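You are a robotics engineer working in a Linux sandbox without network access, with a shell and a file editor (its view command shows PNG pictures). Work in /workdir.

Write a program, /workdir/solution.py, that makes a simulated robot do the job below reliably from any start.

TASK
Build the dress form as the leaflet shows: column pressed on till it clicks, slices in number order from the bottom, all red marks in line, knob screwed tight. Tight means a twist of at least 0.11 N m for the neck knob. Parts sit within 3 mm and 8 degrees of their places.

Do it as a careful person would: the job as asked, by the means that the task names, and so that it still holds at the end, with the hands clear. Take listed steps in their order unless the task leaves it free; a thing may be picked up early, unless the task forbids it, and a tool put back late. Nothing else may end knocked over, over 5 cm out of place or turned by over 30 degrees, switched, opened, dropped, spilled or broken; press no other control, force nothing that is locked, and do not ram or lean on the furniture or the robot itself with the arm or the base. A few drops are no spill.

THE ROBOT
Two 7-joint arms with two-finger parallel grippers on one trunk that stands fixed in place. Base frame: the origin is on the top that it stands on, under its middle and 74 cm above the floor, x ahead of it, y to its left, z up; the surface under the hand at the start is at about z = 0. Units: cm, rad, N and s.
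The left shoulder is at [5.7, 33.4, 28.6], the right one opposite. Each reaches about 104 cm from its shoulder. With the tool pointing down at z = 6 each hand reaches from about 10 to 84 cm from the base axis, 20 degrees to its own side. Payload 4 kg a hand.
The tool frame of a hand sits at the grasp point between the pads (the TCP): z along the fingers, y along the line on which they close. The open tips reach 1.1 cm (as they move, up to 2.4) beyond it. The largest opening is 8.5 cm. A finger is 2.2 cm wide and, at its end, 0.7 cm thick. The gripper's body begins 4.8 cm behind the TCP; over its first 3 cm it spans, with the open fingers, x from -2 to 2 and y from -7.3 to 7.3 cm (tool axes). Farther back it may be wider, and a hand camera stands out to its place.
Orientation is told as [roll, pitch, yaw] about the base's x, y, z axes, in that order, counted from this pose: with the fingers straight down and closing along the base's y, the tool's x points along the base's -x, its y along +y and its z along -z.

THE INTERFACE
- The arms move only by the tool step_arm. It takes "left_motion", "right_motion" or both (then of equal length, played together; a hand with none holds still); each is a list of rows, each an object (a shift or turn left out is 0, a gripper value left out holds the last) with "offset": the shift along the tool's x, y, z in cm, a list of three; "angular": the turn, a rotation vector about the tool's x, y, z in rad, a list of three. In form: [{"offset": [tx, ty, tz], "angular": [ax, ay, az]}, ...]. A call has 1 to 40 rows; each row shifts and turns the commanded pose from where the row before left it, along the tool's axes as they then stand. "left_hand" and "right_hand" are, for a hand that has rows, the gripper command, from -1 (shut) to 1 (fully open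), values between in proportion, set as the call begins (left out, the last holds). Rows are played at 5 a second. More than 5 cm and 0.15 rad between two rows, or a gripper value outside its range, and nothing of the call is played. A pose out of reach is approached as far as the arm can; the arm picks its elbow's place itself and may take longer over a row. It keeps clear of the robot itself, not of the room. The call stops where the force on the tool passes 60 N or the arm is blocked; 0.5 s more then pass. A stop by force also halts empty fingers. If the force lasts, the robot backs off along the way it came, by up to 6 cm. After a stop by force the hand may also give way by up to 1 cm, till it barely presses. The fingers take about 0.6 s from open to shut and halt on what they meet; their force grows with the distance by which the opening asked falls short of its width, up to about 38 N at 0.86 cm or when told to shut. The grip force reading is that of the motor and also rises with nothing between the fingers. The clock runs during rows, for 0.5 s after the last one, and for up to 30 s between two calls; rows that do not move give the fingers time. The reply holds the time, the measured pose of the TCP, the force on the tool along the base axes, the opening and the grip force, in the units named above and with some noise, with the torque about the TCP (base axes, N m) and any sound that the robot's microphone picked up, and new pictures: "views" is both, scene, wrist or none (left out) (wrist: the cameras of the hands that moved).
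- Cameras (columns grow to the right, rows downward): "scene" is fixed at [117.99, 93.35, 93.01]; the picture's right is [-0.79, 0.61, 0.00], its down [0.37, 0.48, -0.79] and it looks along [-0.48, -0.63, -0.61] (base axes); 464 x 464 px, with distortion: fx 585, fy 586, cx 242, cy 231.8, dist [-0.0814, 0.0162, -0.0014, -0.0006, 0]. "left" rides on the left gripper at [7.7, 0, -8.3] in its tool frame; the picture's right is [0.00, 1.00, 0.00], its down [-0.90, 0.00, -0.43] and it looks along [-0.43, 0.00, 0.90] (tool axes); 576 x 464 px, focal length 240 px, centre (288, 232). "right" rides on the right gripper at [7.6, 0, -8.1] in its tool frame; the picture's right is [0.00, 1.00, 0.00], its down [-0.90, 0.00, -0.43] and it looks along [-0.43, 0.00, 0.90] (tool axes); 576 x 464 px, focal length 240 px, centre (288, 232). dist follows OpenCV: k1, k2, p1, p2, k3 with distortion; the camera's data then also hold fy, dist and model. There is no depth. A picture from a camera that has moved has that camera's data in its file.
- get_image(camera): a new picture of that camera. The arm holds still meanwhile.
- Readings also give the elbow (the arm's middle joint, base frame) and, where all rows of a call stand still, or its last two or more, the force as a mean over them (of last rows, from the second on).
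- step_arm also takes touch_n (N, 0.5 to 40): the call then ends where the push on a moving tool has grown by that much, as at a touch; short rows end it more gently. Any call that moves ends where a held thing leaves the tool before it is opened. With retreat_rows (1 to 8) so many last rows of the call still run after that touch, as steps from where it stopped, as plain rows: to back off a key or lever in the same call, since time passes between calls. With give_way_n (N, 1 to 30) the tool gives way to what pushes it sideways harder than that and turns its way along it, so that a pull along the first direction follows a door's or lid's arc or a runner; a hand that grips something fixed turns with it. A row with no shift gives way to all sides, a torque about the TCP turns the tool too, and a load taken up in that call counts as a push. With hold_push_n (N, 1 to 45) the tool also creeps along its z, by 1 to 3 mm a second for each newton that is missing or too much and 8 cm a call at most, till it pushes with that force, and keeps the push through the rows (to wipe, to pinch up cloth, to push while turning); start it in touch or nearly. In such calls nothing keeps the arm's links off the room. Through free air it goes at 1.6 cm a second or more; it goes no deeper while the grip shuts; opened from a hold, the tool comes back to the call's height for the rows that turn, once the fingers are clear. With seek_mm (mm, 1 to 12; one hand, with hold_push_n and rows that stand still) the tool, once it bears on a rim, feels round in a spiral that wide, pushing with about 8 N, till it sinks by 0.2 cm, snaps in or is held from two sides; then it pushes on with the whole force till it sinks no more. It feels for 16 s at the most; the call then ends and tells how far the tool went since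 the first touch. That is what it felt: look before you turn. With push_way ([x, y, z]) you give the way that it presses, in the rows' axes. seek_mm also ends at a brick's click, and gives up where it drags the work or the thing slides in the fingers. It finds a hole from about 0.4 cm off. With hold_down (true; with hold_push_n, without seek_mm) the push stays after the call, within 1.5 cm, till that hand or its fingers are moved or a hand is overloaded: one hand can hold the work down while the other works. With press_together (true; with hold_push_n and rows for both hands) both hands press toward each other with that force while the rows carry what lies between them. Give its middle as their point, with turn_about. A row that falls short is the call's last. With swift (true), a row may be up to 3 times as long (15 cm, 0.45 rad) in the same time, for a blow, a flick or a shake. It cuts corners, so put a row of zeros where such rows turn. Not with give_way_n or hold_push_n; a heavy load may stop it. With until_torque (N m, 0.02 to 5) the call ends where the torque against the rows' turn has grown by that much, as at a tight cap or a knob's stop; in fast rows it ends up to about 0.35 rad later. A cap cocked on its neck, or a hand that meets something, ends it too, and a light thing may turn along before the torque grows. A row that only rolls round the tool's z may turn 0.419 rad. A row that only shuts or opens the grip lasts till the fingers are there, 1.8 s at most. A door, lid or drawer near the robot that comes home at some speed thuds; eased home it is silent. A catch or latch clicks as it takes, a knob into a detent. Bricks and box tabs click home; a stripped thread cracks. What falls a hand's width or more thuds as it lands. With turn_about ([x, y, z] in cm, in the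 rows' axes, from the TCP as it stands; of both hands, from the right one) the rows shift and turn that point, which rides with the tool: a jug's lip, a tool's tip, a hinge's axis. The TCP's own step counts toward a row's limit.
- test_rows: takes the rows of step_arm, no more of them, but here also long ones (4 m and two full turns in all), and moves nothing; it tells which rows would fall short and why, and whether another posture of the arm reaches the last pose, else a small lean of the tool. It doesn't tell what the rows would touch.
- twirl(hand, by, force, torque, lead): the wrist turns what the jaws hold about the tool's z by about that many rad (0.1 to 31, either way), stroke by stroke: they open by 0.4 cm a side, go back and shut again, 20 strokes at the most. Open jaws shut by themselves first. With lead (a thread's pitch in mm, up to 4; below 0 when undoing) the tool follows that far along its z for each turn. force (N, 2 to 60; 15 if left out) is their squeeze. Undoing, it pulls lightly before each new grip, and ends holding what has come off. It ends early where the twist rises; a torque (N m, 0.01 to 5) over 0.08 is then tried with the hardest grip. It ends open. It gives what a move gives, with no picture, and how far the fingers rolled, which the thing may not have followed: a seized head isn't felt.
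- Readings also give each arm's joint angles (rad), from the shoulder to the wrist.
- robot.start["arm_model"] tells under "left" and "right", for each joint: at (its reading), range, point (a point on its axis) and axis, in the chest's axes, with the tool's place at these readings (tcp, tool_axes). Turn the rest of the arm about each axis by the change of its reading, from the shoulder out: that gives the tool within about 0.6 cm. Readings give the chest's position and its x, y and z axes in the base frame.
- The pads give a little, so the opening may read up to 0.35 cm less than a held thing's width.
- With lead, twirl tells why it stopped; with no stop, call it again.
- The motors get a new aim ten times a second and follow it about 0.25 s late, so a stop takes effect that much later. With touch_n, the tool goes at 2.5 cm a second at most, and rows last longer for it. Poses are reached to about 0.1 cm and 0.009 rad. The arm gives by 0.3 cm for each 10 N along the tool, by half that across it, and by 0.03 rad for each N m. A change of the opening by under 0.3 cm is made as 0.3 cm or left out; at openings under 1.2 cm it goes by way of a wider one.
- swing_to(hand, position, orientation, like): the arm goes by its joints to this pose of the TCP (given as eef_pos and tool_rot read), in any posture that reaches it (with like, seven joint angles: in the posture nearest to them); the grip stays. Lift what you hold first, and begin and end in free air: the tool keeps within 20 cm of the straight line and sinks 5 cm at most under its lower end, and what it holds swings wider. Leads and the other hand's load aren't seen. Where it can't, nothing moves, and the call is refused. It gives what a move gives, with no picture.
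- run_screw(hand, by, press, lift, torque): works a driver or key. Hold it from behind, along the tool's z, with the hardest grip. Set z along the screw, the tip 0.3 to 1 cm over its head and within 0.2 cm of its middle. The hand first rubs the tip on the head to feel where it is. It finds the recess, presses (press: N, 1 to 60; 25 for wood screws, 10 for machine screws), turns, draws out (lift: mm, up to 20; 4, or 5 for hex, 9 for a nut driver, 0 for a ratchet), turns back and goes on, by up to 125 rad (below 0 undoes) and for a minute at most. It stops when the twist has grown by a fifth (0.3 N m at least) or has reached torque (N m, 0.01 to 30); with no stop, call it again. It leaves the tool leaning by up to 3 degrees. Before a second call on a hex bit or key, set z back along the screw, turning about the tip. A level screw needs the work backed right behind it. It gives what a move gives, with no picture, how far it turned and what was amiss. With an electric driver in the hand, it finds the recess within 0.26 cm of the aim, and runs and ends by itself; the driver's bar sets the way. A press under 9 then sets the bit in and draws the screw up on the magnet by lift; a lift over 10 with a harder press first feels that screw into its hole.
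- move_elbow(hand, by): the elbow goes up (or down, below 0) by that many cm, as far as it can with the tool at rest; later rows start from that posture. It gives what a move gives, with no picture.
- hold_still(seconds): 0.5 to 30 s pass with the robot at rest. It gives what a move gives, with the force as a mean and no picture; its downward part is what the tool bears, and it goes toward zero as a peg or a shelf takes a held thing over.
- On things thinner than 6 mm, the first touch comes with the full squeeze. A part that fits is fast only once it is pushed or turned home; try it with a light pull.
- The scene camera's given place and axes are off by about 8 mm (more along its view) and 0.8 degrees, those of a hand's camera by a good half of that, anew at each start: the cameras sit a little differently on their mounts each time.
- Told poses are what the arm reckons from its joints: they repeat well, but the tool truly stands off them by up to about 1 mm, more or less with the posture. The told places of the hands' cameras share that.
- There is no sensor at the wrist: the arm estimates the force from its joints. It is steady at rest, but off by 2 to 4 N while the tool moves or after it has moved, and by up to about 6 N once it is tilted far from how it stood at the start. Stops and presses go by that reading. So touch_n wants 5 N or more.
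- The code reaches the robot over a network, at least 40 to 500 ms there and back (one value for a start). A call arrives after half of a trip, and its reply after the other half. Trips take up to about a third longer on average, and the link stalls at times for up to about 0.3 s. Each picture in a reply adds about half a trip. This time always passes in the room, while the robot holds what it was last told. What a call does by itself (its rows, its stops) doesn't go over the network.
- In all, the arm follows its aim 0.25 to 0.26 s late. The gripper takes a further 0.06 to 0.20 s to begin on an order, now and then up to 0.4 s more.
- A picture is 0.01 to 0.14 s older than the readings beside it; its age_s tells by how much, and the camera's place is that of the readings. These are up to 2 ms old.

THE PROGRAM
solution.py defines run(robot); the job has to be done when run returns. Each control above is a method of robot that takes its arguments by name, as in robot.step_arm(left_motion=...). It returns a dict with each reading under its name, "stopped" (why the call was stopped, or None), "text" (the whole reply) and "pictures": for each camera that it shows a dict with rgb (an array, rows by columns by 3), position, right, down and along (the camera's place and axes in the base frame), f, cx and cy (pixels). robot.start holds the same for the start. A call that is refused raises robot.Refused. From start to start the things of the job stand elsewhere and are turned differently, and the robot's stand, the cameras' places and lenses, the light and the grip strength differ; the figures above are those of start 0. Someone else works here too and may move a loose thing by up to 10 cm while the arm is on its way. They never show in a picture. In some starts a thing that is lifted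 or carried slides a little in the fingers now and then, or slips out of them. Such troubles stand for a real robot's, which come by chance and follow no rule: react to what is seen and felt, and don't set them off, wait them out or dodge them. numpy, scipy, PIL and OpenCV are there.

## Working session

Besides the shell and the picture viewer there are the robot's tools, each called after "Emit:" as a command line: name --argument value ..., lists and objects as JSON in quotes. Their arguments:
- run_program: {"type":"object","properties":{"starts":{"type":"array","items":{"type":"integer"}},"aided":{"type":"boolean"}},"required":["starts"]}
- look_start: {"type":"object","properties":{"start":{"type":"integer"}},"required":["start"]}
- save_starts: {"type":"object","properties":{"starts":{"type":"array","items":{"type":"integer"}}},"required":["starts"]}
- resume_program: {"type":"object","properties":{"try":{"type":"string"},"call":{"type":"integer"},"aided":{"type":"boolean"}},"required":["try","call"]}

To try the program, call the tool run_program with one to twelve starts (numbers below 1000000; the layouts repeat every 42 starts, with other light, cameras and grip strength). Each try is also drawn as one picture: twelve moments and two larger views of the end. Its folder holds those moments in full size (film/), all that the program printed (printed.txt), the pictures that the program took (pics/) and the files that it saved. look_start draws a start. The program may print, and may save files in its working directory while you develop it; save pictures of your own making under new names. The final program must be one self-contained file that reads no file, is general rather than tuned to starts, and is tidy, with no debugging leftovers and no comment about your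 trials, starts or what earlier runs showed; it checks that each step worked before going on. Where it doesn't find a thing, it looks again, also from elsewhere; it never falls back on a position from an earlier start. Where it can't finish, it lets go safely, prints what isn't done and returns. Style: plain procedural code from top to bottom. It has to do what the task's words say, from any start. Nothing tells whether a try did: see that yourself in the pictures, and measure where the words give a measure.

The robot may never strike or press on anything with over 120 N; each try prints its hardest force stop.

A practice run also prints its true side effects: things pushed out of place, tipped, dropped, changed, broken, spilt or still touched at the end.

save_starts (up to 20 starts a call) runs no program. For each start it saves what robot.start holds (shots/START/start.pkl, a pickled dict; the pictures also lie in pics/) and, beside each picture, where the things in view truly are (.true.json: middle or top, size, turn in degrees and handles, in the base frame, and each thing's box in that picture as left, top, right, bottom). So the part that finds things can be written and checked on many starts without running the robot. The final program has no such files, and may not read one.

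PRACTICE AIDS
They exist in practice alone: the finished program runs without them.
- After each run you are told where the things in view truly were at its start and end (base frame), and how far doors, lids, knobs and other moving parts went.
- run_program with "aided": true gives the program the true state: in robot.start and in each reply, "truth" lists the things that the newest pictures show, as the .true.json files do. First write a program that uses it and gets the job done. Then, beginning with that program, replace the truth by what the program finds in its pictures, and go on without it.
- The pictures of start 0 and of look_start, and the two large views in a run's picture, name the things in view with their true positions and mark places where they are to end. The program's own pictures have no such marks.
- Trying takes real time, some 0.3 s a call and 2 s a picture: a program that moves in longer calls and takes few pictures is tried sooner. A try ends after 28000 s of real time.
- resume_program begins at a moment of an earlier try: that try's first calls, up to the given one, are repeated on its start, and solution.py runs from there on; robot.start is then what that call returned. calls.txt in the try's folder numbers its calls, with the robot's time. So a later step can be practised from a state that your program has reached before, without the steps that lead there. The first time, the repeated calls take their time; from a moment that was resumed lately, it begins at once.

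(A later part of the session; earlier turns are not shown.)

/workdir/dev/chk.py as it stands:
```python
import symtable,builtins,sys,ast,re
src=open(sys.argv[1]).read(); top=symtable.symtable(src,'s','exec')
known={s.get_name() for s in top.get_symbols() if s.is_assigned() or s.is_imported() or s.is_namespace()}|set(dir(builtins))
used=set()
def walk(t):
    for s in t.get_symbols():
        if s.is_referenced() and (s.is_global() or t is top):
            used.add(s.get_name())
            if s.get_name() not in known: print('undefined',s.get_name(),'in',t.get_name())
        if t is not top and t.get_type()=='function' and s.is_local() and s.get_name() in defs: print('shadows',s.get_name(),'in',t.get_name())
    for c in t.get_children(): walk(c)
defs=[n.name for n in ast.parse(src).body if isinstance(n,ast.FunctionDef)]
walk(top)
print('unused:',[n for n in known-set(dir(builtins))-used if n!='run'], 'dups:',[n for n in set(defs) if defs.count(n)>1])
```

```bash
cd /workdir/dev; cat p5_parts.py p6_survey.py
```

```text
# ---------------------------------------------------------------- finding the parts

def tones(rgb):
    """Colours as log ratios: red to green, green to blue, and the log of green."""
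    red, green, blue = np.moveaxis(np.log(rgb + 4), -1, 0)
    return np.stack([red - green, green - blue, green], axis=-1)


def tones_at(view, points):
    """The tones at these points of the room, counted from the mat's; none for points that aren't shown."""
    pixels = project(view, points)
    return tones(sample(view["rgb"], pixels)[is_free(view, pixels)]) - state["tone"][view["hand"]]


def note_mat_tones(views):
    state["tone"] = {hand: np.zeros(3) for hand in HANDS}
    grid = plan_grid(state["mat"], MAT_HALF[0] - 1, MAT_HALF[1] - 1, 1.0, MAT_TOP).reshape(-1, 3)
    for hand in {view["hand"] for view in views}:
        seen = np.vstack([tones_at(view, grid) for view in views if view["hand"] == hand])
        state["tone"][hand] = np.median(seen[seen[:, 0] <= np.percentile(seen[:, 0], 75)], axis=0)


def on_plane(view, pixels, height):
    """Where the rays through these pixels of a hand's camera meet a level plane."""
    picture, eye = view["picture"], camera(view)
    rays = np.c_[(pixels + 0.5 - (picture["cx"], picture["cy"])) / picture["f"], np.ones(len(pixels))] @ eye[:3, :3].T
    return eye[:3, 3] + rays * ((height - eye[2, 3]) / np.minimum(rays[:, 2], -0.05))[:, None]


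def beyond_mat(place):
    """How far a place lies outside the mat's nearest edge (below 0: inside), and the way out there."""
    local = carry(inverse(state["mat"]), place)[:2]
    beyond = np.abs(local) - MAT_HALF
    k = np.argmax(beyond)
    return beyond[k], state["mat"][:3, k] * np.sign(local[k])


def patches(view):
    """Compact patches that stand out in the view: their middle, length, width, heading and tone."""
    if "patches" in view:
        return view["patches"]
    image = cv2.GaussianBlur(tones(view["rgb"]) - state["tone"][view["hand"]], (0, 0), 0.8).astype(np.float32)
    layers = ((image[..., 0], np.arange(0.15, 0.66, 0.04)), (image[..., 0] + image[..., 1], np.arange(0.2, 1.3, 0.05)),
              (image[..., 0] + image[..., 2], np.arange(-0.5, 1.4, 0.07)))
    view["patches"] = []
    for layer, levels in layers:
        for threshold in levels:
            for outline in cv2.findContours(np.uint8(layer > threshold), cv2.RETR_LIST, cv2.CHAIN_APPROX_NONE)[0]:
                if 18 < len(outline) < 800 and cv2.contourArea(outline) > len(outline) ** 2 / 24:
                    view["patches"] += describe_patch(view, outline[:, 0].astype(float))
    return view["patches"]


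def describe_patch(view, outline):
    rim = on_plane(view, outline, 2.0)
    sums = cv2.moments(rim[:, :2].astype(np.float32))
    if not 2 < sums["m00"] < 110:
        return []
    middle = np.array([sums["m10"] / sums["m00"], sums["m01"] / sums["m00"], 2.0])
    spreads, axes = np.linalg.eigh(np.array([[sums["mu20"], sums["mu11"]], [sums["mu11"], sums["mu02"]]]) / sums["m00"])
    width, length = 4 * np.sqrt(np.abs(spreads))
    inner = tones_at(view, middle + 0.65 * (rim[::2] - middle))
    if (sums["m00"] < 0.66 * width * length or len(inner) < 0.4 * len(rim) or beyond_mat(middle)[0] > 25
            or steepness(view, middle) < 0.55):
        return []
    return [{"middle": middle, "length": length, "width": width, "heading": math.atan2(axes[1, 1], axes[0, 1]),
             "tone": np.median(inner, axis=0)}]


def steepness(view, place):
    return unit(camera(view)[:3, 3] - place)[2]


def tone_miss(kind, tone):
    return np.linalg.norm((tone - LOOKS[kind][0]) * (1, 1, 0.2))


def clues(kind, views):
    """Places where patches suit this kind of part, the best supported first."""
    shortest, longest, thinnest, widest = LOOKS[kind][1]
    found = [patch for view in views for patch in patches(view)
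             if shortest < patch["length"] < longest and thinnest < patch["width"] < widest
             and tone_miss(kind, patch["tone"]) < (0.4 if kind == "collar" else 0.15)
             and block_distance(state["fixtures"]["leaflet"], patch["middle"]) > 0]
    result = []
    while found:
        middles = np.array([patch["middle"] for patch in found])
        gaps = np.linalg.norm(middles[:, None] - middles, axis=2)
        area = np.array([patch["length"] * patch["width"] for patch in found])
        near = gaps[np.argmax((gaps < 0.6) @ area ** 2)]
        group = [patch for patch, gap in zip(found, near) if gap < 0.6]
        result.append({"middle": middles[near < 0.6].mean(axis=0),
                       "heading": np.angle(np.mean([np.exp(2j * patch["heading"]) for patch in group])) / 2,
                       "size": np.median([(patch["width"], patch["length"]) for patch in group], axis=0)})
        found = [patch for patch, gap in zip(found, near) if gap > 1.0]
    return result


def best_views(place, views, least=0.0):
    """The views that show this place best."""
    ring = place + np.c_[oval(2, 2, 2, count=8), np.zeros(8)]
    worth = [is_free(view, project(view, ring)).mean() ** 3 * steepness(view, place) ** 2
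             / np.linalg.norm(camera(view)[:3, 3] - place) for view in views]
    return [views[k] for k in np.argsort(worth)[::-1][:3] if worth[k] > max(least, 0.25 * max(worth))]


def label_match(name, frame, views):
    """How well the top of a slice shows its number, up to 1."""
    points, ink = LABELS[name]
    matches, weights = [0.0], [1e-6]
    for view in views:
        pixels, sharpness = project(view, carry(frame, points)), pixels_per_cm(view, frame)
        if is_free(view, pixels).mean() > 0.9:
            blur = 0.95 / (sharpness * (points[0, 1, 0] - points[0, 0, 0]))
            seen = sample(view["rgb"], pixels)[..., 0]
            matches.append(np.corrcoef(-seen.ravel(), cv2.GaussianBlur(ink, (0, 0), blur).ravel())[0, 1])
            weights.append(sharpness ** 2)
    return np.average(np.nan_to_num(matches), weights=weights)


def red_match(name, frame, views):
    """How clearly the red mark shows where it should, up to 1."""
    contrasts = [0.0]
    for view in views:
        on, left, right = (tones_at(view, carry(frame, RED_MARKS[name] + (x, 0, 0))) for x in (0, -0.55, 0.55))
        if min(len(on), len(left), len(right)) > 0:
            contrasts.append((on.mean(axis=0) - (left.mean(axis=0) + right.mean(axis=0)) / 2) @ (1, -0.5, 0))
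    return float(np.clip(np.mean(contrasts[1:] or contrasts) / 0.2, 0, 1))


def match(name, frame, views):
    """How well a part at this pose explains the views by its edges, number and red mark, up to 1."""
    score = agreement(name, frame, views)
    if name in LABELS:
        return 0.45 * score + 0.45 * label_match(name, frame, views) + 0.1 * red_match(name, frame, views)
    if name in RED_MARKS and tilt(frame) < 0.6:
        return 0.8 * score + 0.2 * red_match(name, frame, views)
    return score


def likeness(name, frame, views):
    """The match, less a penalty where the tone isn't the part's."""
    skin = SHAPES[name]["skin"]
    inner = carry(frame, skin.mean(axis=0) + 0.65 * (skin - skin.mean(axis=0)))
    seen = np.vstack([tones_at(view, inner) for view in views])
    if len(seen) < 10:
        return 0.0
    miss = tone_miss(KIND[name], np.median(seen, axis=0)) * (0.35 if name == "collar" else 1)
    return match(name, frame, views) - float(np.clip(3 * (miss - 0.08), 0, 0.5))


def refit(name, frame, views, near, far, axes=np.eye(3)):
    """The fit close to this pose, or one farther off where that is clearly better, and its match."""
    best = fit(name, frame, views, near, axes)
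    score = match(name, best, views)
    if score < 0.85:
        rival = fit(name, fit(name, frame, views, far, axes), views, np.divide(far, 3), axes)
        if match(name, rival, views) > score + 0.08:
            trace("   far fit", name, score, match(name, rival, views), apart(best, rival))  #D
            return rival, match(name, rival, views)
    return best, score


FLAT, SLOPING = (0.35, 0.35, 0.03, 0.006, 0.006, 0.12), (0.35, 0.35, 0.12, 0.05, 0.05, 0.12)
LYING, LEANING = (0.35, 0.35, 0.1, 0.05, 0.05, 0.2), (0.35, 0.35, 0.3, 0.15, 0.15, 0.2)


def slice_rests(name, middle, yaw):
    """The ways in which a slice may lie at a place, flat or across the mat's edge: (pose, spread)."""
    _, front, back = SLICE_SIZES[SLICES.index(name) + 1]
    beyond, outward = beyond_mat(middle)
    from_middle = turn(z=yaw) @ shift(0, (front - back) / 2, -0.6)
    reach = np.max(carry(from_middle, SHAPES[name]["edges"][:, :3]) @ outward)
    poses = [(shift(*middle[:2], floor + 0.6) @ from_middle, FLAT)
             for floor, possible in ((MAT_TOP, beyond < 0.8), (0.0, beyond > reach - 0.8)) if possible]
    if -0.8 < beyond < reach + 0.8:
        angles = np.arange(0.05, 0.9, 0.01)
        misses = reach * np.sin(angles) + (max(beyond, 0.1) - 0.6 * np.sin(angles)) * np.tan(angles) - MAT_TOP
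        slope = angles[np.argmin(np.abs(misses))]
        height = reach * math.sin(slope) + 0.6 * math.cos(slope)
        poses.append((shift(*middle[:2], height) @ turn(*np.cross(UP, outward) * slope) @ from_middle, SLOPING))
    return poses


def lowered(name, middle, axes):
    """The pose of a part with these axes that has sunk at this place onto the mat or the table."""
    frame = shift(*middle[:2]) @ axes @ shift(z=-SHAPES[name]["height"] / 2)
    points = carry(frame, SHAPES[name]["edges"][:, :3])
    on_mat = (np.abs(carry(inverse(state["mat"]), points)[:, :2]) < np.subtract(MAT_HALF, 0.2)).all(axis=1)
    return shift(z=np.max(MAT_TOP * on_mat - points[:, 2])) @ frame


def resting_poses(name, middle, yaw):
    """The ways in which a part may lie at a place, the likeliest first: (pose, spread)."""
    if name in SLICES:
        return slice_rests(name, middle, yaw) + slice_rests(name, middle, yaw + math.pi)
    beyond, height = beyond_mat(middle)[0], SHAPES[name]["height"]
    floors = [MAT_TOP] * int(beyond < 1.0) + [0.0] * int(beyond > 0.5)
    poses = [(level((*middle[:2], floor), yaw), FLAT) for floor in floors]
    if name == "collar":
        poses.insert(0, (level((*middle[:2], 2.1), 0), (0.35, 0.35, 0.2, 0.01, 0.01, 0.01)))
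    if name == "knob":
        poses += [(level((*middle[:2], floor + height), 0) @ turn(y=math.pi), (0.35, 0.35, 0.05, 0.05, 0.05, 0.01))
                  for floor in floors]
    if name in ("column", "neck", "knob"):
        radius, slope = {"column": (1.72, 0.1), "neck": (1.2, 0.0), "knob": (1.25, 0.0)}[name]
        yaws = yaw + np.array([0, 4, 2, 6, 1, 5, 3, 7]) * math.pi / 4
        poses += [(level((*middle[:2], floor + radius), one) @ turn(y=math.pi / 2 - slope) @ shift(z=-0.52 * height), LYING)
                  for floor in floors for one in yaws[::2 if name == "neck" else 1]]
        if abs(beyond) < 2.5:
            poses += [(lowered(name, middle, turn(z=one) @ turn(y=lean)), LEANING)
                      for one in yaws for lean in (1.15, 1.85, 0.6)]
    return poses


def spun(name, frame, views):
    """The fit of the foot or the column after finding how it is turned about its own axis."""
    frame = max((frame @ turn(z=by) for by in np.arange(0, 2 * math.pi, 0.09)), key=lambda one: likeness(name, one, views))
    return fit(name, frame, views, (0.05, 0.05, 0.03, 0.01, 0.01, 0.06), frame[:3, :3])


def explain(names, clue, views):
    """Which of these like parts suits a clue best: (score, name, pose)."""
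    def size_miss(name):
        return np.abs(np.sort(np.ptp(SHAPES[name]["skin"], axis=0)[:2]) + 0.3 - clue["size"]).sum()

    best, views = (0.0, None, None), best_views(clue["middle"], views)
    for name in sorted(names, key=size_miss) if views else ():
        for start, spread in resting_poses(name, clue["middle"], clue["heading"]):
            if spread == LEANING and best[0] > 0.7:
                break
            frame = fit(name, start, views, spread)
            best = max(best, (likeness(name, frame, views) - 0.05 * (spread == LEANING), name, frame),
                       key=lambda one: one[0])
        if best[0] > 0.76:
            break
    score, name, frame = best
    if name in ("foot", "column"):
        frame = spun(name, frame, views)
        score = likeness(name, frame, views)
    return score, name, frame


def taken(place):
    """Whether a known part is at this place."""
    return any(block_distance(block(part["pose"], *size), np.r_[place[:2], part["pose"][2, 3] + 0.6]) < 0.2
               for name, part in state["parts"].items() if part["score"] > 0
               for size in SHAPES[name]["blocks"])


def search(kind, views):
    """Notes the parts of this kind that the views show at places where no part is known."""
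    names = [name for name in ORDER if KIND[name] == kind and not state["parts"][name]["built"]]
    for clue in clues(kind, views)[:8 + 4 * len(names)]:
        if all(state["parts"][name]["score"] > 0.62 for name in names):
            break
        if not taken(clue["middle"]):
            score, name, frame = explain(names, clue, views)
            if DEBUG: print("   ", kind, clue["middle"][:2].round(1), name, round(float(score), 2))  #D
            if score > 0.35 and score > state["parts"][name]["score"]:
                state["parts"][name].update(pose=frame, score=score)
DEBUG=0  #D


# ---------------------------------------------------------------- the survey and close looks

KINDS = ("foot", "orange", "pale", "column", "collar", "knob", "neck")
ON_TABLE = np.array([0.5, 0.5, 1e-3, 1e-4, 1e-4, 0.05])


def locate_mat():
    """Finds the mat roughly with the fixed camera, again with the hands out of the way."""
    view = make_view(state["robot"].start["pictures"]["scene"])
    for _ in range(2):
        mat, contrast = find_mat([view], shift(50), 40, np.arange(-1.57, 1.57, 0.05), 1.0)
        note_mat(find_mat([view], mat, 3, np.arange(-0.05, 0.051, 0.01), 0.3)[0], 7)
        for hand in HANDS:
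            park(hand)
        view = photograph("scene")
    return contrast > 0.08


def overview(height=33):
    """Views of the whole mat and its surroundings, each half from the hand on that side."""
    mat, views = state["mat"], []
    for hand, side in zip(HANDS, (1, -1)):
        for along, across in ((38, 5), (24, -5), (8, 8)):
            views.append(look_at(carry(mat, (across, side * along, 2)), height, [hand], heading(mat), math.pi))
        first = yaw_and_lean(tool(hand))[0]
        for by in (0, 2.1, 4.2):
            views.append(look_at(carry(mat, (2, 0, 2)), height - 10, [hand], first + by))
    return [view for view in views if view]


def calibrate(views, names, reaches):
    """Fits the cameras' mounts together with the mat and those of these parts that lie flat."""
    parts = state["parts"]
    names = [name for name in names if parts[name]["score"] > 0.5 and tilt(parts[name]["pose"]) < 0.03]
    flat = [level((*parts[name]["pose"][:2, 3], MAT_TOP * (parts[name]["pose"][2, 3] > 0.6)), heading(parts[name]["pose"]))
            for name in names]
    items = [(name, frame, np.diag(ON_TABLE)) for name, frame in zip(["mat"] + names, [state["mat"]] + flat)]
    mat, *frames = adjust(items, views, reaches, mounts=True)
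    note_mat(mat, MAT_TOP)
    for name, frame in zip(names, frames):
        parts[name]["pose"] = frame
    for view in views:
        view.pop("patches", None)


def survey():
    """Finds the mat and the parts, and learns how the hands' cameras sit. Tells whether the foot was found."""
    if not locate_mat():
        return False
    for height in (33, 39):
        views = overview(height)
        if {view["hand"] for view in views} == set(HANDS):
            note_mat(find_mat(views, state["mat"], 4, np.arange(-0.05, 0.051, 0.01), 0.3)[0], MAT_TOP)
            note_mat_tones(views)
            calibrate(views, [], (1.0, 1.0, 0.6, 0.3, 0.2, 0.1))
            search("foot", views)
            calibrate(views, ["foot"], (0.5, 0.3, 0.2, 0.1, 0.05))
            for kind in KINDS:
                search(kind, views)
            calibrate(views, ["foot"] + SLICES, (0.2, 0.1, 0.05, 0.05))
            trace("survey", len(views), [(n, round(float(p["score"]), 2)) for n, p in state["parts"].items() if p["score"] < 0.7], [np.round(apart(np.eye(4), m), 3) for m in state["mount"].values()])  #D
            if state["parts"]["foot"]["pose"] is not None:
                note_foot()
                return True
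    return False


def note_foot():
    foot = state["parts"]["foot"]
    foot.update(pose=level((*foot["pose"][:2, 3], MAT_TOP * (foot["pose"][2, 3] > 0.6)), heading(foot["pose"])), built=True)
    state["axis"] = foot["pose"]


def middle_of(name):
    return carry(state["parts"][name]["pose"], (0, 0, SHAPES[name]["height"] / 2))


def loose_parts():
    return [name for name, part in state["parts"].items() if part["pose"] is not None and not part["built"]]


def confirm(name, views):
    """Updates a loose part, or the one that is there instead, from close views. Tells whether it is there."""
    part, middle = state["parts"][name], middle_of(name)
    on_stack = np.linalg.norm((middle - state["axis"][:3, 3])[:2]) < 3 and name != "foot"
    if views and (name in SLICES or on_stack):
        frame = fit(name, part["pose"], views, LEANING if on_stack else FLAT if tilt(part["pose"]) < 0.03 else SLOPING)
        score = likeness(name, frame, views)
        if score > (0.45 if on_stack else 0.72):
            part.update(pose=frame, score=score)
            return True
    rivals = [one for one in ORDER if KIND[one] == KIND[name] and not state["parts"][one]["built"]]
    clue = min([one for one in clues(KIND[name], views) if np.linalg.norm(one["middle"][:2] - middle[:2]) < 2.0]
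               or [{"middle": middle, "heading": heading(part["pose"]), "size": np.zeros(2)}],
               key=lambda one: np.linalg.norm(one["middle"][:2] - middle[:2]))
    score, found, frame = explain(rivals, clue, views)
    trace("confirm", name, found, score, show(frame) if found else "")  #D
    part["score"] = 0.0
    if score > 0.45:
        state["parts"][found].update(pose=frame, score=score)
    return part["score"] > 0


def close_views(name):
    """One close view of a slice that lies flat, else two from different sides."""
    middle, frame = middle_of(name), state["parts"][name]["pose"]
    views = [look_at(middle, 17, HANDS, heading(frame) if name in SLICES else None, math.pi)]
    if views[0] and not (name in SLICES and tilt(frame) < 0.03 and state["parts"][name]["score"] > 0):
        hand = views[0]["hand"]
        views.append(look_at(middle, 16, [hand], yaw_and_lean(tool(hand))[0], leans=(0.55, 0.7)))
    return [view for view in views if view]


def hide_stack(view):
    """Takes the pixels that the stack covers out of a view."""
    for name in ORDER[1:]:
        if state["parts"][name]["built"]:
            pixels = project(view, carry(state["parts"][name]["pose"], SHAPES[name]["skin"] * (1.1, 1.1, 1)))
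            cv2.fillConvexPoly(view["free"], cv2.convexHull(np.clip(pixels, -3000, 3000).astype(np.int32)), 0)
    return view


def look_again(targets, distance):
    """Looks at these places, checks the loose parts that show there and seeks those that are missing."""
    views = [hide_stack(view) for view in (look_at(target, distance) for target in targets) if view]
    for name in loose_parts() if views else ():
        part, shown = state["parts"][name], best_views(middle_of(name), views, 0.016)
        if shown and part["score"] > 0:
            frame, _ = refit(name, part["pose"], shown, (0.1, 0.1, 0.02, 0.005, 0.005, 0.03), SLOPING)
            score = likeness(name, frame, shown)
            part.update({"pose": frame, "score": score} if score > 0.45 else {"score": 0.0})
    for kind in KINDS if views else ():
        search(kind, views)
    trace("looked again", len(views), [(n, round(float(p["score"]), 2)) for n, p in state["parts"].items() if p["score"] < 0.62 and not p["built"]])  #D


def round_about(name):
    """Three places on the table about a part's last place."""
    return np.c_[middle_of(name)[:2] + oval(5, 5, 5, count=3), np.full(3, 2.0)]


def sweep(across, along):
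    """Places in rows across the mat, from its left end to its right."""
    return [carry(state["mat"], (x, y, 2)) for k, y in enumerate(along) for x in across[::(-1) ** k]]


def find(name):
    """Looks at a part closely; if it isn't there, round that place, then over the mat, then beyond it."""
    part = state["parts"][name]
    searches = [(sweep((-6, 8), (36, 13, -13, -36)), 32), (sweep((-12, 3, 20), (52, 32, 11, -11, -32, -52)), 26)]
    if part["pose"] is not None:
        if confirm(name, close_views(name)):
            return True
        searches.insert(0, (round_about(name), 26))
    for targets, distance in searches:
        look_again(targets, distance)
        if part["score"] > 0 and confirm(name, close_views(name)):
            return True
    return False
```

```bash
cd /workdir/dev; cat p7_grip.py p8_build.py
```

```text
# ---------------------------------------------------------------- choosing a grip

ROUND_GRIPS = {  # height of the gripped place, width there, how far the fingertips may pass it
    "column": (4.2, 3.76, (0.9, 0.45)), "neck": (1.1, 2.4, (0.65, 0.3)),
    "collar": (0.2, 2.66, (0.3, 0.1)), "knob": (1.15, 2.48, (0.7, 0.3))}
ANY_WAY_ROUND = ("neck", "collar", "knob")
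STEEPEST, STRAIGHT = 1.0, 0.33
HOVER_RISE, HOVER_BACK, APPROACH = 5.3, 8.0, 6.0


def grip_at(place, spin, lean, depth, width, slide=0.0):
    """The tool's pose in a part's frame when the fingers close on this place."""
    return (shift(*place) @ turn(z=spin) @ turn(y=lean) @ pose(axes=DOWNWARD)
            @ shift(slide, 0, depth - tip_reach(width)))


def grips_down_to(place, spin, width, cost):
    """Grips at many leans whose fingers' lowest corner is level with this place and beside it."""
    grips = []
    for lean in (0, -0.12, 0.12, -0.3, 0.3, -0.55, 0.55, -0.8, 0.8):
        for slide in (0, -0.6, 0.6) if lean == 0 else (math.copysign(min(0.8, 2.2 * abs(lean)), lean),):
            depth = -(1.1 - abs(slide)) * math.tan(abs(lean))
            grips.append((grip_at(place, spin, lean, depth, width, slide), width, cost + 1.5 * abs(lean) + 0.4 * abs(slide)))
    return grips


def slice_grips(name, frame):
    """Ways to grip a slice, by its rim or by what stands on it: (tool pose in its frame, width, cost)."""
    half_width, front, back = SLICE_SIZES[SLICES.index(name) + 1]
    grips = []
    for spin in (0, math.pi):
        for height in (0.2, 0.35, 0.5):
            grips += grips_down_to((0, (back - front) / 2, height), spin, front + back, 3 * (height - 0.2))
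            if half_width < 3.9:
                grips += grips_down_to((0, 0, height), spin + math.pi / 2, 2 * half_width, 1.0 + 3 * (height - 0.2))
        if name != SLICES[-1]:
            grips += grips_down_to((0, 0, SLICE_THICKNESS + 0.08), spin + math.pi / 2, 2 * PEG_OFFSET + 0.69, 2.0)
    if name == SLICES[-1]:
        for spin in np.arange(8) * math.pi / 4:
            grips += grips_down_to((0, 0, SLICE_THICKNESS + 0.4), spin, 0.6, 2.5)
    return grips


def round_grips(name, frame):
    """Ways to grip a turned part, across its axis or from end to end: (tool pose in its frame, width, cost)."""
    height, width, depths = ROUND_GRIPS[name]
    standing = math.sin(tilt(frame)) < 0.2
    ahead = frame[:3, :3].T @ (state["mat"][:3, 0] if standing else UP)
    first, grips = math.atan2(ahead[1], ahead[0]), []
    for spin in first + (np.arange(12) * math.pi / 6 if standing else np.add.outer((0, math.pi), (0, -0.3, 0.3)).ravel()):
        skew = abs((frame @ turn(z=spin))[2, 1])
        for lean in np.outer((0, 0.15, 0.3, 0.55, 0.75, 0.9, 1.25, 1.57, 1.9, 2.25, 2.45), (1, -1)).ravel()[1:]:
            if math.cos(STEEPEST) < (frame @ turn(z=spin) @ turn(y=lean))[2, 2]:
                grips += [(grip_at((0, 0, height), spin, lean, depth, width, slide), width,
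                           depths[0] - depth + 1.5 * abs(lean) + 3 * skew + 1.5 * abs(slide))
                          for depth in depths for slide in ((0,) if standing and name == "knob" else (0, -0.55, 0.55))]
    if name in ("neck", "knob") and not standing:
        length = SHAPES[name]["height"]
        grips += [(shift(z=length / 2) @ turn(z=first + spin) @ turn(y=math.pi / 2)
                   @ grip_at((0, 0, 0), side * math.pi / 2, 0, depth, length), length, 4 - depth)
                  for spin in (0, -0.4, 0.4, -0.8, 0.8) for side in (-1, 1) for depth in (0.6, 0.3)]
    return grips


def slant(grip):
    """The angle between the fingers and the part's axis."""
    return math.acos(np.clip(-grip[2, 2], -1, 1))


def last_built():
    return [name for name in ORDER if state["parts"][name]["built"]][-1]


def seat_of(name):
    """Where a part is to sit, going by the last one that is in place."""
    below = last_built()
    height = sum(SHAPES[one]["height"] for one in ORDER[ORDER.index(below):ORDER.index(name)])
    return state["parts"][below]["pose"] @ shift(z=height)


def seats(name):
    return np.array([seat_of(name) @ turn(z=k * math.pi / 4) for k in range(8 if name in ANY_WAY_ROUND else 1)])


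def hover(frames):
    """Tool poses above and behind these, from which the camera sees the held part and its seat."""
    result = frames.copy()
    result[..., :3, 3] += HOVER_RISE * UP - HOVER_BACK * unit(frames[..., :3, 0] * (1, 1, 0))
    return result


def seating_costs(hand, name, grips, width):
    """For each grip and each seat, the cost of bringing the part there."""
    goals = (seats(name)[None] @ grips[:, None]).reshape(-1, 4, 4)
    spheres = np.vstack([hand_spheres(width), hand_spheres(min(FULL_OPENING, width + 1.2))])
    cost = ease(hand, goals, spheres, [name], -0.05 if name == "collar" else 0.1)
    good = np.isfinite(cost)
    if good.any():
        cost[good] += ease(hand, hover(goals[good]), spheres, [name]) / 2
    return cost.reshape(len(grips), -1)


def setbacks(goals):
    """A cost for each tool pose that is like one that has failed."""
    return np.array([sum(3.0 for failed in state["failed"] if np.less(apart(failed, goal), (1, 0.25)).all())
                     for goal in goals])


def grip_plans(name):
    """Grips for a part where it lies, the best first: (cost, hand, part's pose, grip, width, opening, final)."""
    frames = [state["parts"][name]["pose"]]
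    if name == "neck":
        frames.append(frames[0] @ shift(z=SHAPES[name]["height"]) @ turn(y=math.pi))
    plans = []
    for frame in frames:
        options = [option for option in (slice_grips if name in SLICES else round_grips)(name, frame)
                   if slant(frame @ option[0]) < STEEPEST]
        for width in {option[1] for option in options}:
            grips, _, costs = map(np.array, zip(*[option for option in options if option[1] == width]))
            for hand in HANDS:
                plans += plans_at_width(hand, name, frame, grips, width, costs)
    return sorted(plans, key=lambda plan: plan[0])


def plans_at_width(hand, name, frame, grips, width, costs):
    goals, slants = frame @ grips, np.array([slant(grip) for grip in grips])
    openings = np.minimum(FULL_OPENING, width + np.array([0.65, 1.2] if name in SLICES else [0.65, 1.2, 2.0]))
    taking = np.array([ease(hand, goals, np.vstack([hand_spheres(width), hand_spheres(opening)]), [name], 0.08)
                       + 0.4 / (opening - width) for opening in openings])
    costs = costs + taking.min(axis=0) + effort(hand, goals) + setbacks(goals)
    good = np.isfinite(costs)
    if good.any():
        costs[good] += ease(hand, goals[good] @ shift(z=-APPROACH), hand_spheres(FULL_OPENING)) / 2
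    seating = np.full(len(grips), np.inf)
    straight = np.isfinite(costs) & (slants < STRAIGHT)
    if name == "knob":
        straight &= (slants < 0.1) & (state["braces"][other(hand)] is not None)
    if straight.any():
        seating[straight] = seating_costs(hand, name, grips[straight], width).min(axis=1)
    costs += np.where(np.isfinite(seating), seating, np.where(slants < STEEPEST, 8, 14))
    return [(costs[k], hand, frame, grips[k], width, openings[taking[:, k].argmin()], np.isfinite(seating[k]))
            for k in np.argsort(costs)[:4] if np.isfinite(costs[k])]


# ---------------------------------------------------------------- taking and putting down

IN_HAND, SLID = (0.15, 0.05, 0.1, 0.02, 0.02, 0.03), (0.5, 0.05, 0.5, 0.03, 0.22, 0.06)
ON_STACK, ASKEW = (0.13, 0.13, 0.03, 0.004, 0.004, 0.03), (0.4, 0.4, 0.35, 0.1, 0.1, 0.12)


def close_on(hand, goal, width, opening, back):
    """Goes in with open fingers and shuts them. Tells whether they hold this width; if not, goes the way back."""
    move(hand, [shift(*3 * back) @ goal], opening, rest=1)
    move(hand, [goal], stride=0.5, touch_n=8)
    if apart(tool(hand), goal)[0] < 0.27:
        move(hand, [], 0.0, rest=3)
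        trace("   shut", width_of(hand), width, state["reply"][hand + "_grip_force"], (tool(hand) - goal)[:3, 3] * 10, state["reply"][hand + "_ft_force"])  #D
        if max(0.35, width - 0.5) < width_of(hand) < width + 0.25:
            return True
        move(hand, [shift(*0.8 * back) @ aim(hand)], opening, stride=0.2)
    trace("   close_on failed", (tool(hand) - goal)[:3, 3] * 10, said()[:200])  #D
    move(hand, [shift(*APPROACH * back) @ goal], stride=2)
    return False


def pick(name, plan):
    """Takes a part as planned and lifts it. Tells whether the hand holds it."""
    _, hand, frame, grip, width, opening, _ = plan
    take_turn(hand)
    if travel(hand, frame @ grip @ shift(z=-APPROACH), FULL_OPENING, rest=2):
        views = [photograph(hand)]
        seen = fit(name, frame, views, (0.2, 0.2, 0.03, 0.01, 0.01, 0.05))
        trace("pick", name, hand, show(seen), apart(seen, frame)[0], likeness(name, seen, views), "slant", slant(grip), "open", opening - width, "cost", plan[0])  #D
        if likeness(name, seen, views) > 0.4 and apart(seen, frame)[0] < 0.6:
            state["parts"][name]["pose"] = seen
            if close_on(hand, seen @ grip, width, opening, -(seen @ grip)[:3, 2]):
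                state["load"][hand] = (name, inverse(tool(hand)) @ seen)
                state["parts"][name].update(pose=None, score=0.0)
                if move(hand, [raised(aim(hand), by) for by in (0.7, 1.7, 3.5, 7)]) or holds(hand):
                    return True
            else:
                look_again(round_about(name)[:2], 22)
    state["failed"].append(frame @ grip)
    return False


def look_in_hand(hand, views):
    """Notes how the part sits in the fingers. Tells whether the views show it."""
    name, in_hand = state["load"][hand]
    frame, score = refit(name, tool(hand) @ in_hand, views, IN_HAND, SLID, tool(hand)[:3, :3])
    change = inverse(tool(hand)) @ frame @ inverse(in_hand)  #D
    trace("   in hand", (inverse(tool(hand)) @ frame - in_hand)[:3, 3] * 10, rotation_vector(change[:3, :3]) * 1000, score)  #D
    if score > 0.35:
        state["load"][hand] = (name, inverse(tool(hand)) @ frame)
    return score > 0.35


def let_go(hand):
    """Opens the fingers a little and draws them off the part."""
    name, in_hand = state["load"][hand]
    state["parts"][name].update(pose=tool(hand) @ in_hand, score=0.5)
    state["load"][hand] = None
    move(hand, [], min(FULL_OPENING, width_of(hand) + 1.3), rest=3)
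    move(hand, [aim(hand) @ shift(z=-by) for by in (0.7, 1.7, 3.2, 5)])


def resting_axes(name, in_hand):
    """How the held part can be put down: upright if the wrist allows, else on its side."""
    back = -inverse(in_hand)[:3, 2]
    if slant(inverse(in_hand)) < STEEPEST + 0.1:
        return np.eye(4)
    slope = 0.1 if name == "column" else 0.0
    return turn(*-lean_to(unit(back * (1, 1, 0)) * math.cos(slope) + UP * math.sin(slope)))


def free_spots(name):
    """Places on the mat with room round them, and a cost for each."""
    spots = plan_grid(state["mat"], MAT_HALF[0] - 5, MAT_HALF[1] - 11, 2.0, MAT_TOP).reshape(-1, 3)
    others = obstacles([name] + list(state["fixtures"]))
    room = np.min([block_distance(one, spots + 0.6 * UP) for one in others], axis=0) - SHAPES[name]["blocks"][0][0]
    from_foot = np.linalg.norm(spots - state["axis"][:3, 3], axis=1)
    cost = np.maximum(0, 3 - room) + 0.25 * np.maximum(0, 16 - from_foot) + 0.05 * np.linalg.norm(spots[:, :2] - (50, 0), axis=1)
    chosen = np.argsort(cost + 50 * (room < 0.5))[:40]
    return spots[chosen], cost[chosen] + 50 * (room[chosen] < 0.5)


def places_to_put(hand):
    """Poses in which the held part can be put down and taken again well, the best first."""
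    name, in_hand = state["load"][hand]
    axes, (spots, spot_costs) = resting_axes(name, in_hand), free_spots(name)
    options = []
    for yaw in np.arange(12) * math.pi / 6:
        frames = np.array([lowered(name, spot, turn(z=yaw) @ axes) for spot in spots])
        goals = frames @ inverse(in_hand)
        costs = spot_costs + ease(hand, goals, hand_spheres(width_of(hand) + 1.3), least=-0.1) + effort(hand, goals)
        if np.isfinite(costs.min()):
            state["parts"][name]["pose"] = frames[np.argmin(costs)]
            options.append((costs.min() + min([plan[0] for plan in grip_plans(name)] + [30]), frames[np.argmin(costs)]))
            state["parts"][name]["pose"] = None
    return [frame for _, frame in sorted(options, key=lambda option: option[0])]


def put_down(hand):
    """Sets the held part on a free place of the mat. Tells whether it did."""
    frames = places_to_put(hand)[:6]
    for frame in frames:
        if holds(hand) and travel(hand, raised(frame @ inverse(state["load"][hand][1]), 5), rest=2):
            look_in_hand(hand, [photograph(hand)])
            goal = frame @ inverse(state["load"][hand][1])
            move(hand, [raised(goal, 2.2)])
            move(hand, [raised(goal, -0.15)], stride=0.3, touch_n=6)
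            trace("put down", show(frame), bool(state["reply"]["stopped"]), (tool(hand) - goal)[:3, 3] * 10, state["reply"][hand + "_ft_force"])  #D
            if holds(hand) and ((tool(hand) - goal)[2, 3] < 0.7 or frame is frames[-1]):
                let_go(hand)
                return True
            move(hand, [raised(goal, 5)])
    return False


def make_room(name):
    """Moves the nearest loose neighbour of a part aside. Tells whether it did."""
    gaps = {one: np.linalg.norm(middle_of(one) - middle_of(name)) for one in loose_parts() if one != name}
    for neighbour in sorted(gaps, key=gaps.get)[:4]:
        plans = grip_plans(neighbour) if gaps[neighbour] < 16 and confirm(neighbour, close_views(neighbour)) else []
        trace("make room", name, neighbour, len(plans))  #D
        if plans and pick(neighbour, plans[0]):
            return put_down(plans[0][1])
    return False


# ---------------------------------------------------------------- mounting

ENGAGEMENT = {"column": 1.4, "neck": 3.1, "collar": 1.1, "knob": 0.8}
OFFSETS = ((0, 0), (0, 0), (0.12, 0), (-0.12, 0), (0, 0.12), (0, -0.12))


def look_at_stack(views):
    """Notes where the top of the stack is. Tells whether the views show it."""
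    below = last_built()
    part = state["parts"][below]
    frame, score = refit(below, part["pose"], views, ON_STACK, (0.5, 0.5, 0.03, 0.004, 0.004, 0.12))
    trace("   stack", below, show(frame), (frame - part["pose"])[:3, 3] * 10, score, "off axis", (frame - state["axis"])[:2, 3] * 10)  #D
    if score > 0.35:
        part["pose"] = level((*frame[:2, 3], part["pose"][2, 3]), heading(frame))
        if below in ORDER[:3]:
            seen = raised(part["pose"], (state["axis"] - part["pose"])[2, 3])
            state["axis"] = blend(state["axis"], seen, 0.4 if apart(state["axis"], seen)[0] < 0.3 else 1)
    elif below == "foot":
        part.update(score=0.0, built=False)
    return score > 0.35


def line_up(hand, spin):
    """Brings the held part over the stack and looks at both. Tells the tool's pose that seats it, or None."""
    name, in_hand = state["load"][hand]
    if not travel(hand, hover(seat_of(name) @ turn(z=spin) @ inverse(in_hand)), rest=2):
        return None
    views = [photograph(hand)]
    if not (look_in_hand(hand, views) and look_at_stack(views)):
        return None
    goal = seat_of(name) @ turn(z=spin) @ inverse(state["load"][hand][1])
    fingers = hand_spheres(width_of(hand))
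    return goal if np.isfinite(ease(hand, goal[None], fingers, [name], -0.25)[0]) else None


def straightening(name):
    """The small shift and turn that take up a slice's play toward the foot's axis and mark."""
    seat = seat_of(name)
    way = np.clip((state["axis"] - seat)[:2, 3], -0.1, 0.1)
    by = np.clip(wrap(heading(state["axis"]) - heading(seat)), -0.02, 0.02)
    return shift(*way) @ seat @ turn(z=by) @ inverse(seat) if name in SLICES[1:] else np.eye(4)


def lower_on(hand, goal):
    """Lowers the held part till it bears. Tells how far the tool stays above the goal."""
    name = state["load"][hand][0]
    depth = ENGAGEMENT.get(name, PEG_HEIGHT)
    above = raised(goal, depth + 0.35)
    move(hand, [raised(above, 1.5), above], rest=1)
    miss = (above - tool(hand))[:3, 3] * (1, 1, 0)
    if np.linalg.norm(miss) > 0.05:
        move(hand, [shift(*0.7 * miss) @ aim(hand)], rest=1)
    start = aim(hand)
    trace("   steer", miss * 10, (tool(hand) - above)[:3, 3] * 10)  #D
    if holds(hand):
        move(hand, [raised(start, -0.35 - 0.6 * depth), straightening(name) @ raised(start, -depth - 0.45)],
             stride=0.2, touch_n=8)
    trace("   down", (tool(hand) - goal)[:3, 3] * 10, bool(state["reply"]["stopped"]), state["reply"][hand + "_ft_force"])  #D
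    if holds(hand) and name != "knob" and (tool(hand) - goal)[2, 3] > 0.3:
        move(hand, [], rest=10, hold_push_n=10, seek_mm=3)
        trace("   seek", (tool(hand) - goal)[:3, 3] * 10, state["reply"][hand + "_ft_force"], said()[:200])  #D
    return (tool(hand) - goal)[2, 3]


def clicked():
    return "snap" in state["heard"] or "click" in state["heard"]


def press_column(hand):
    """Presses on the column's head with shut fingertips between its pegs, harder and harder till it clicks."""
    head = seat_of("column") @ shift(z=SHAPES["column"]["height"])
    goals = np.array([head @ grip_at((0, 0, 0), side * math.pi / 2, 0, 0, 0) for side in (-1, 1)])
    goal = goals[np.argmin(ease(hand, goals, hand_spheres(0), ["column"]) + effort(hand, goals))]
    if travel(hand, raised(goal, 3), 0.0, rest=3):
        move(hand, [raised(goal, PEG_HEIGHT + 0.6)], rest=1)
        move(hand, [raised(goal, -0.3)], stride=0.3, touch_n=8)
        trace("   touch", (tool(hand) - goal)[:3, 3] * 10, state["reply"][hand + "_ft_force"])  #D
        for push in (20, 32, 45):
            if not clicked():
                move(hand, [], rest=12, hold_push_n=push)
                trace("   press", push, (tool(hand) - goal)[:3, 3] * 10, state["reply"][hand + "_ft_force"])  #D
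        move(hand, [raised(tool(hand), 3)], stride=1)


def check_seat(hand, name, seat, goal):
    """Looks at a part that was let go on the stack and notes whether it sits there."""
    if not travel(hand, hover(goal), FULL_OPENING, rest=2):
        look_at(seat[:3, 3], 17, [hand])
    frame, score = refit(name, seat, [photograph(hand)], ON_STACK, ASKEW)
    off = (frame - seat)[:3, 3]
    turned = name not in ANY_WAY_ROUND and abs(wrap(heading(frame) - heading(seat))) > 0.12
    sits = score > 0.35 and np.linalg.norm(off[:2]) < 0.35 and off[2] < 0.25 and tilt(frame) < 0.07 and not turned
    trace("   placed" if sits else "   NOT PLACED", show(frame), off * 10, score)  #D
    built = clicked() if name == "column" else sits
    if built:
        frame = level((*frame[:2, 3], seat[2, 3]), heading(frame)) if sits else seat
    state["parts"][name].update(pose=frame, score=score, built=built)
    return built


def mount(hand):
    """Sets the held part on the stack. Tells whether it sits there."""
    name, in_hand = state["load"][hand]
    costs = seating_costs(hand, name, inverse(in_hand)[None], width_of(hand))[0]
    spin = np.argmin(costs + effort(hand, seats(name) @ inverse(in_hand))) * math.pi / 4
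    for offset in OFFSETS:
        goal = line_up(hand, spin) if holds(hand) else None
        if goal is None:
            break
        if lower_on(hand, shift(*offset) @ goal) < (0.6 if name == "column" else 0.3) and holds(hand):
            seat = seat_of(name) @ turn(z=spin)
            let_go(hand)
            if name == "column" and not clicked():
                press_column(hand)
            return check_seat(hand, name, seat, goal)
        move(hand, [raised(aim(hand), 3)], stride=1)
    return False
```

```bash
cd /workdir/dev; cat p9_knob.py; cat ld.py; cat mk.sh; ls
```

```text
# ---------------------------------------------------------------- screwing the knob on

KNOB_GRIP = grip_at((0, 0, ROUND_GRIPS["knob"][0]), 0, 0, 0.55, ROUND_GRIPS["knob"][1])
BRACE_RISE, PITCH_MM, TWIST = 12.0, 1.0, 0.2


def bracing_plan(hand):
    """How this hand can hold the top slice from the side while the other turns the knob, or None.

    Tells the tool's pose, the width held and the elbow's swivel.
    """
    half_width, front, back = SLICE_SIZES[len(SLICES)]
    options = np.array([(quarter, lean, swivel) for quarter in range(4) for swivel in (0, -0.8, 0.8, -1.6, 1.6)
                        for lean in (1.57, -1.57, -1.48, -1.39)])
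    widths = np.where(options[:, 0] % 2, 2 * half_width, front + back)
    goals = np.array([state["parts"][SLICES[-1]]["pose"] @ shift(0, (back - front) / 2 * (1 - quarter % 2), 0.25)
                      @ turn(z=quarter * math.pi / 2) @ shift(-0.8 * np.sign(lean))
                      @ grip_at((0, 0, 0), 0, lean, 0, width, 1.1 * np.sign(lean))
                      for (quarter, lean, _), width in zip(options, widths)])
    skip, spheres = ORDER[-6:], hand_spheres(6.0)
    costs = 0.8 * (options[:, 0] % 2) + 0.1 * np.abs(options[:, 2]) + setbacks(goals)
    for stage in (raised(goals, BRACE_RISE), goals):
        angles, miss = posture(hand, stage, options[:, 2])
        room = joint_room(hand, angles)
        gaps = clearance(hand, angles, spheres, skip, parked_joints(other(hand)), stage)
        across = np.maximum(0, angles[:, 0] * (1 if hand == "right" else -1) - 0.9)
        costs += np.where((miss < 0.15) & (room > 0.07) & (gaps > 1.0),
                          2 * np.maximum(0, 0.3 - room) + 0.3 * np.maximum(0, 2.5 - gaps) + 3 * across, np.inf)
    turning = posture(other(hand), seats("knob") @ KNOB_GRIP)[0]
    gaps = np.min([clearance(hand, angles, spheres, skip, theirs, goals) for theirs in turning], axis=0)
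    costs += np.where(gaps > 0.5, 0.6 * np.maximum(0, 2.5 - gaps), np.inf)
    k = np.argmin(costs)
    trace("bracing plan", hand, costs[k], options[k], gaps[k])  #D
    return (goals[k], widths[k], options[k, 2]) if np.isfinite(costs[k]) else None


def brace(hand):
    """Takes hold of the top slice from the side, so that the slices don't turn with the knob. Tells whether it did."""
    goal, width, swivel = state["braces"][hand]
    park(other(hand))
    park(hand)
    if any(swing(hand, raised(goal, BRACE_RISE + more), swivel) for more in (0, 5, 10)):
        move(hand, [raised(goal, 6)], FULL_OPENING, rest=1)
        trace("brace", hand, joints(hand), apart(tool(hand), raised(goal, 6)))  #D
        if apart(tool(hand), raised(goal, 6))[0] < 0.5 and close_on(hand, goal, width, min(FULL_OPENING, width + 2.5), UP):
            state["bracing"] = hand
            return True
        move(hand, [raised(goal, BRACE_RISE)])
        park(hand)
    state["failed"].append(goal)
    return False


def unbrace():
    """Lets go of the top slice and takes that hand away."""
    hand, state["bracing"] = state["bracing"], None
    if hand:
        move(hand, [], min(FULL_OPENING, width_of(hand) + 2.5), rest=5)
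        move(hand, [raised(aim(hand), by) for by in (0.5, 1.5, 3, 6, BRACE_RISE)])
        park(hand)


def pull_on(hand):
    """The upward force on a hand."""
    return state["reply"][hand + "_ft_force"][2]


def start_thread(hand):
    """Sets the held knob on the stud and turns it on a little. Tells whether it then stands a light pull."""
    in_hand = state["load"][hand][1]
    rolls = posture(hand, seats("knob") @ inverse(in_hand))[0][:, 6]
    spin = np.argmin(seating_costs(hand, "knob", inverse(in_hand)[None], width_of(hand))[0] + 0.7 * rolls) * math.pi / 4
    for offset in OFFSETS:
        goal = line_up(hand, spin) if holds(hand) else None
        if goal is None:
            break
        lower_on(hand, shift(*offset) @ goal)
        axis, by = shift(*offset) @ seat_of("knob"), np.clip(2.8 - joints(hand)[6], 1, 4.6)
        move(hand, [axis @ turn(z=-step) @ inverse(axis) @ aim(hand) for step in np.arange(0.14, by, 0.14)],
             rest=1, hold_push_n=5)
        trace("   first turn", by, joints(hand), (tool(hand) - goal)[:3, 3] * 10, state["reply"][hand + "_ft_force"], said()[:200])  #D
        move(hand, [raised(aim(hand), 0.2)], rest=2)
        bearing, before = tool(hand), pull_on(other(hand))
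        for _ in range(5):
            move(hand, [raised(aim(hand), 0.3)], stride=0.15, rest=2)
            trace("   pull", (tool(hand) - bearing)[:3, 3] * 10, state["reply"][hand + "_ft_force"], pull_on(other(hand)) - before, said()[:200])  #D
            if holds(hand) and pull_on(other(hand)) - before > 2.0:
                move(hand, [bearing], stride=0.3)
                return True
    return False


def knob_gap(hand):
    """Looks at the knob on the stud. Tells how far it stands above its seat, or None where it isn't there."""
    seat = seat_of("knob")
    views = [view for view in (look_at(seat[:3, 3] + UP, 15, [hand], leans=(0.6, 0.8, 1.0)),) if view]
    frame = fit("knob", raised(seat, 0.25), views, (0.07, 0.07, 0.3, 0.005, 0.005, 0.01))
    score = match("knob", frame, views)
    trace("   knob", show(frame), (frame - seat)[:3, 3] * 10, score)  #D
    state["parts"]["knob"].update(pose=frame, score=score)
    return (frame - seat)[2, 3] if score > 0.35 else None


def tighten(hand):
    """Turns the knob down its thread. Tells whether the twist has risen to what it should be."""
    grip = raised(seat_of("knob") @ KNOB_GRIP, 0.25)[:3, 3]
    for _ in range(5):
        move(hand, [], ROUND_GRIPS["knob"][1] + 0.9, rest=3)
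        move(hand, [tool_at(grip, yaw_and_lean(tool(hand))[0])], stride=0.5, rest=1)
        command(hand, "twirl", hand=hand, by=31, force=20, torque=TWIST, lead=PITCH_MM)
        trace("   twirl", joints(hand)[[2, 6]], (tool(hand)[:3, 3] - grip) * 10, width_of(hand), width_of(other(hand)), said()[:250])  #D
        tight = "rose to the torque" in state["reply"]["text"]
        if tight:
            break
    move(hand, [raised(aim(hand), by) for by in (0.7, 1.7, 3.2, 5)])
    return tight


def screw_on(hand):
    """Screws the held knob on while the other hand holds the top slice. Tells whether it is down and tight."""
    knob = state["parts"]["knob"]
    if brace(other(hand)) and start_thread(hand):
        state["load"][hand] = None
        knob["pose"] = raised(seat_of("knob"), 0.5)
        for _ in range(3):
            tight, gap = tighten(hand), knob_gap(hand)
            knob["built"] = tight and gap is not None and gap < 0.25
            if knob["built"] or gap is None or not travel(hand, raised(seat_of("knob") @ KNOB_GRIP, 4), rest=1):
                break
    park(hand)
    unbrace()
    return knob["built"]


# ---------------------------------------------------------------- the job

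def add(name):
    """Brings a part to its seat, first turning it upright or making room where need be. Tells whether it sits."""
    for _ in range(12):
        if not state["parts"]["foot"]["built"] and find("foot"):
            note_foot()
        if not (state["parts"]["foot"]["built"] and (find(name) or find(name))):
            return False
        if name == "knob":
            state["braces"] = {hand: bracing_plan(hand) for hand in HANDS}
        plans = grip_plans(name)
        if not plans:
            make_room(name)
        elif pick(name, plans[0]):
            hand, final = plans[0][1], plans[0][6]
            if final and (screw_on(hand) if name == "knob" else mount(hand)):
                return True
            if holds(hand):
                put_down(hand)
        if any(holds(hand) for hand in HANDS):
            return False
    return False


def stand_back():
    """Lets go of what the hands still hold and takes them away."""
    for hand in HANDS:
        if holds(hand):
            put_down(hand)
    for hand in HANDS:
        park(hand)


def run(robot):
    set_up(robot)
    try:  #D
        build()  #D
    finally:  #D
        import pickle  #D
        pickle.dump((robot.start, state["views"]), open("log.pkl", "wb"))  #D


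def build():  #D
    if survey():
        for name in ORDER[1:]:
            if not add(name):
                break
    stand_back()
    missing = [name for name in ORDER if not state["parts"][name]["built"]]
    print("Not in place: " + ", ".join(missing) if missing else "The dress form is built and its knob is tight.")
import pickle,sys,os,glob,time,json
D=os.path.dirname(os.path.abspath('/workdir/dev/x'))
for f in sorted(glob.glob('/workdir/dev/p[0-9]*.py')): exec(compile(open(f).read(),f,'exec'))
from dv import save
np.set_printoptions(precision=3,suppress=True,linewidth=180)
class Fake:
    class Refused(Exception): pass
    def __init__(s,start): s.start=start
def old_view(L,w=8.53):
    h=L['hand']
    if h=='scene': return make_view(L['pic'])
    state['reply']={h+'_eef_pos':L['tool'][:3,3],h+'_tool_rot':Rotation.from_matrix(L['tool'][:3,:3]@DOWNWARD).as_euler('xyz'),h+'_grip_width':w}
    return make_view(L['pic'],h)
def overlay(view,items,centre=None,half=None,size=400,dots=True):
    if centre is None:
        px=project(view,carry(items[0][1],SHAPES[items[0][0]]['skin'])); centre=(px.min(0)+px.max(0))/2; half=half or max(20,(px.max(0)-px.min(0)).max()*0.62)
    s=size/(2*half)
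    M=np.array([[s,0,size/2-s*centre[0]],[0,s,size/2-s*centre[1]]])
    im=cv2.warpAffine(view['picture']['rgb'],M,(size,size),flags=cv2.INTER_CUBIC)
    for name,frame in items:
        if not dots: break
        pts,n,w=visible_edges(view,name,frame)
        if len(pts)==0: continue
        for p in project(view,carry(frame,pts))*s+M[:,2]:
            cv2.circle(im,(int(round(p[0]*16)),int(round(p[1]*16))),16,(0,255,255),-1,cv2.LINE_AA,4)
    return im
def fmt(T): return '%7.2f %7.2f %6.2f yaw %6.1f tilt %4.1f'%(*T[:3,3],math.degrees(heading(T)),math.degrees(tilt(T)))
def truth_items(start):
    T={}
    for t in start['truth']:
        if t['name']=='form slice':
            k=min(SLICE_SIZES,key=lambda k:abs(2*SLICE_SIZES[k][0]-t['size'][0])+abs(SLICE_SIZES[k][1]+SLICE_SIZES[k][2]-t['size'][1]))
            a,f,b=SLICE_SIZES[k]
            T[SLICES[k-1]]=(level((*t['centre'][:2],t['foot_top_z'][0]),math.radians(t['yaw']))@shift(y=(f-b)/2),t['tilt'],t)
        else: T[t['name'][5:]]=(level((*t['centre'][:2],t['foot_top_z'][0]),math.radians(t['yaw'])),t['tilt'],t)
    return T
def side_view(view,frame,ur,vr,res=0.016):
    ax=frame[:3,2]; u=unit(np.cross(ax,camera(view)[:3,3]-frame[:3,3]))
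    a,b=np.meshgrid(np.arange(ur[0],ur[1],res),np.arange(vr[1],vr[0],-res))
    im=sample(view['picture']['rgb'],project(view,frame[:3,3]+a[...,None]*u+b[...,None]*ax))
    im=np.ascontiguousarray(np.clip((im/255.)**0.75*300,0,255).astype(np.uint8))
    for i in np.arange(np.ceil(ur[0]*2),ur[1]*2):
        for j in np.arange(np.ceil(vr[0]*2),vr[1]*2):
            cv2.circle(im,(int((i/2-ur[0])/res+.5),int((vr[1]-j/2)/res+.5)),2 if (i%2==0 and j%2==0) else 1,(255,0,0) if i==0 or j==0 else (0,200,255),-1)
    return im
def ray_hit(view,px,z):
    c=camera(view);p=view['picture']; d=c[:3,:3]@[(px[0]+.5-p['cx'])/p['f'],(px[1]+.5-p['cy'])/p['f'],1]
    return c[:3,3]+d*(z-c[2,3])/d[2]
def load_view(L):
    h=L['hand']
    if not h: return make_view(L['picture'])
    state['reply']=dict(state['reply']); state['reply'].update({h+'_eef_pos':L['tool'][:3,3],h+'_tool_rot':Rotation.from_matrix(L['tool'][:3,:3]@DOWNWARD).as_euler('xyz'),h+'_grip_width':L['opening']})
    return make_view(L['picture'],h)
def load_survey(s,run='*'):
    start,LOG=pickle.load(open(sorted(glob.glob(f'../runs/{run}_start{s}/log.pkl'))[0 if run=='*' else -1],'rb')); set_up(Fake(start))
    return start,[load_view(L) for L in LOG]
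cd /workdir/dev; cat p1_geo.py p1b_shapes.py p2_arm.py p3_see.py p4_find.py p5_parts.py p6_survey.py p7_grip.py p8_build.py p9_knob.py $1 > ../solution.py; python3 chk.py ../solution.py
blob3.py
chk.py
dv.py
e1.py
e10.py
e2.py
e3.py
e4.py
e4lib.py
e5.py
e6.py
e7.py
e8.py
e9.py
ed1.py
ed2.py
ed3.py
ed4.py
ed5.py
ed6.py
ld.py
lib0.py
mk.sh
mont.py
old1
old2
ortho0.py
p1_geo.py
p1b_shapes.py
p2_arm.py
p3_see.py
p4_find.py
p5_parts.py
p6_survey.py
p7_grip.py
p8_build.py
p9_knob.py
shapefit.py
sub.py
t1.py
t10.py
t11.py
t12.py
t13.py
t14.py
t15.py
t16.py
t17.py
t18.py
t19.py
t2.py
t20.py
t21.py
t22.py
t23.py
t24.py
t25.py
t26.py
t27.py
t28.py
t29.py
t3.py
t30.py
t31.py
t32.py
t33.py
t34.py
t35.py
t36.py
t37.py
t4.py
t5.py
t6.py
t7.py
t8.py
t9.py
```

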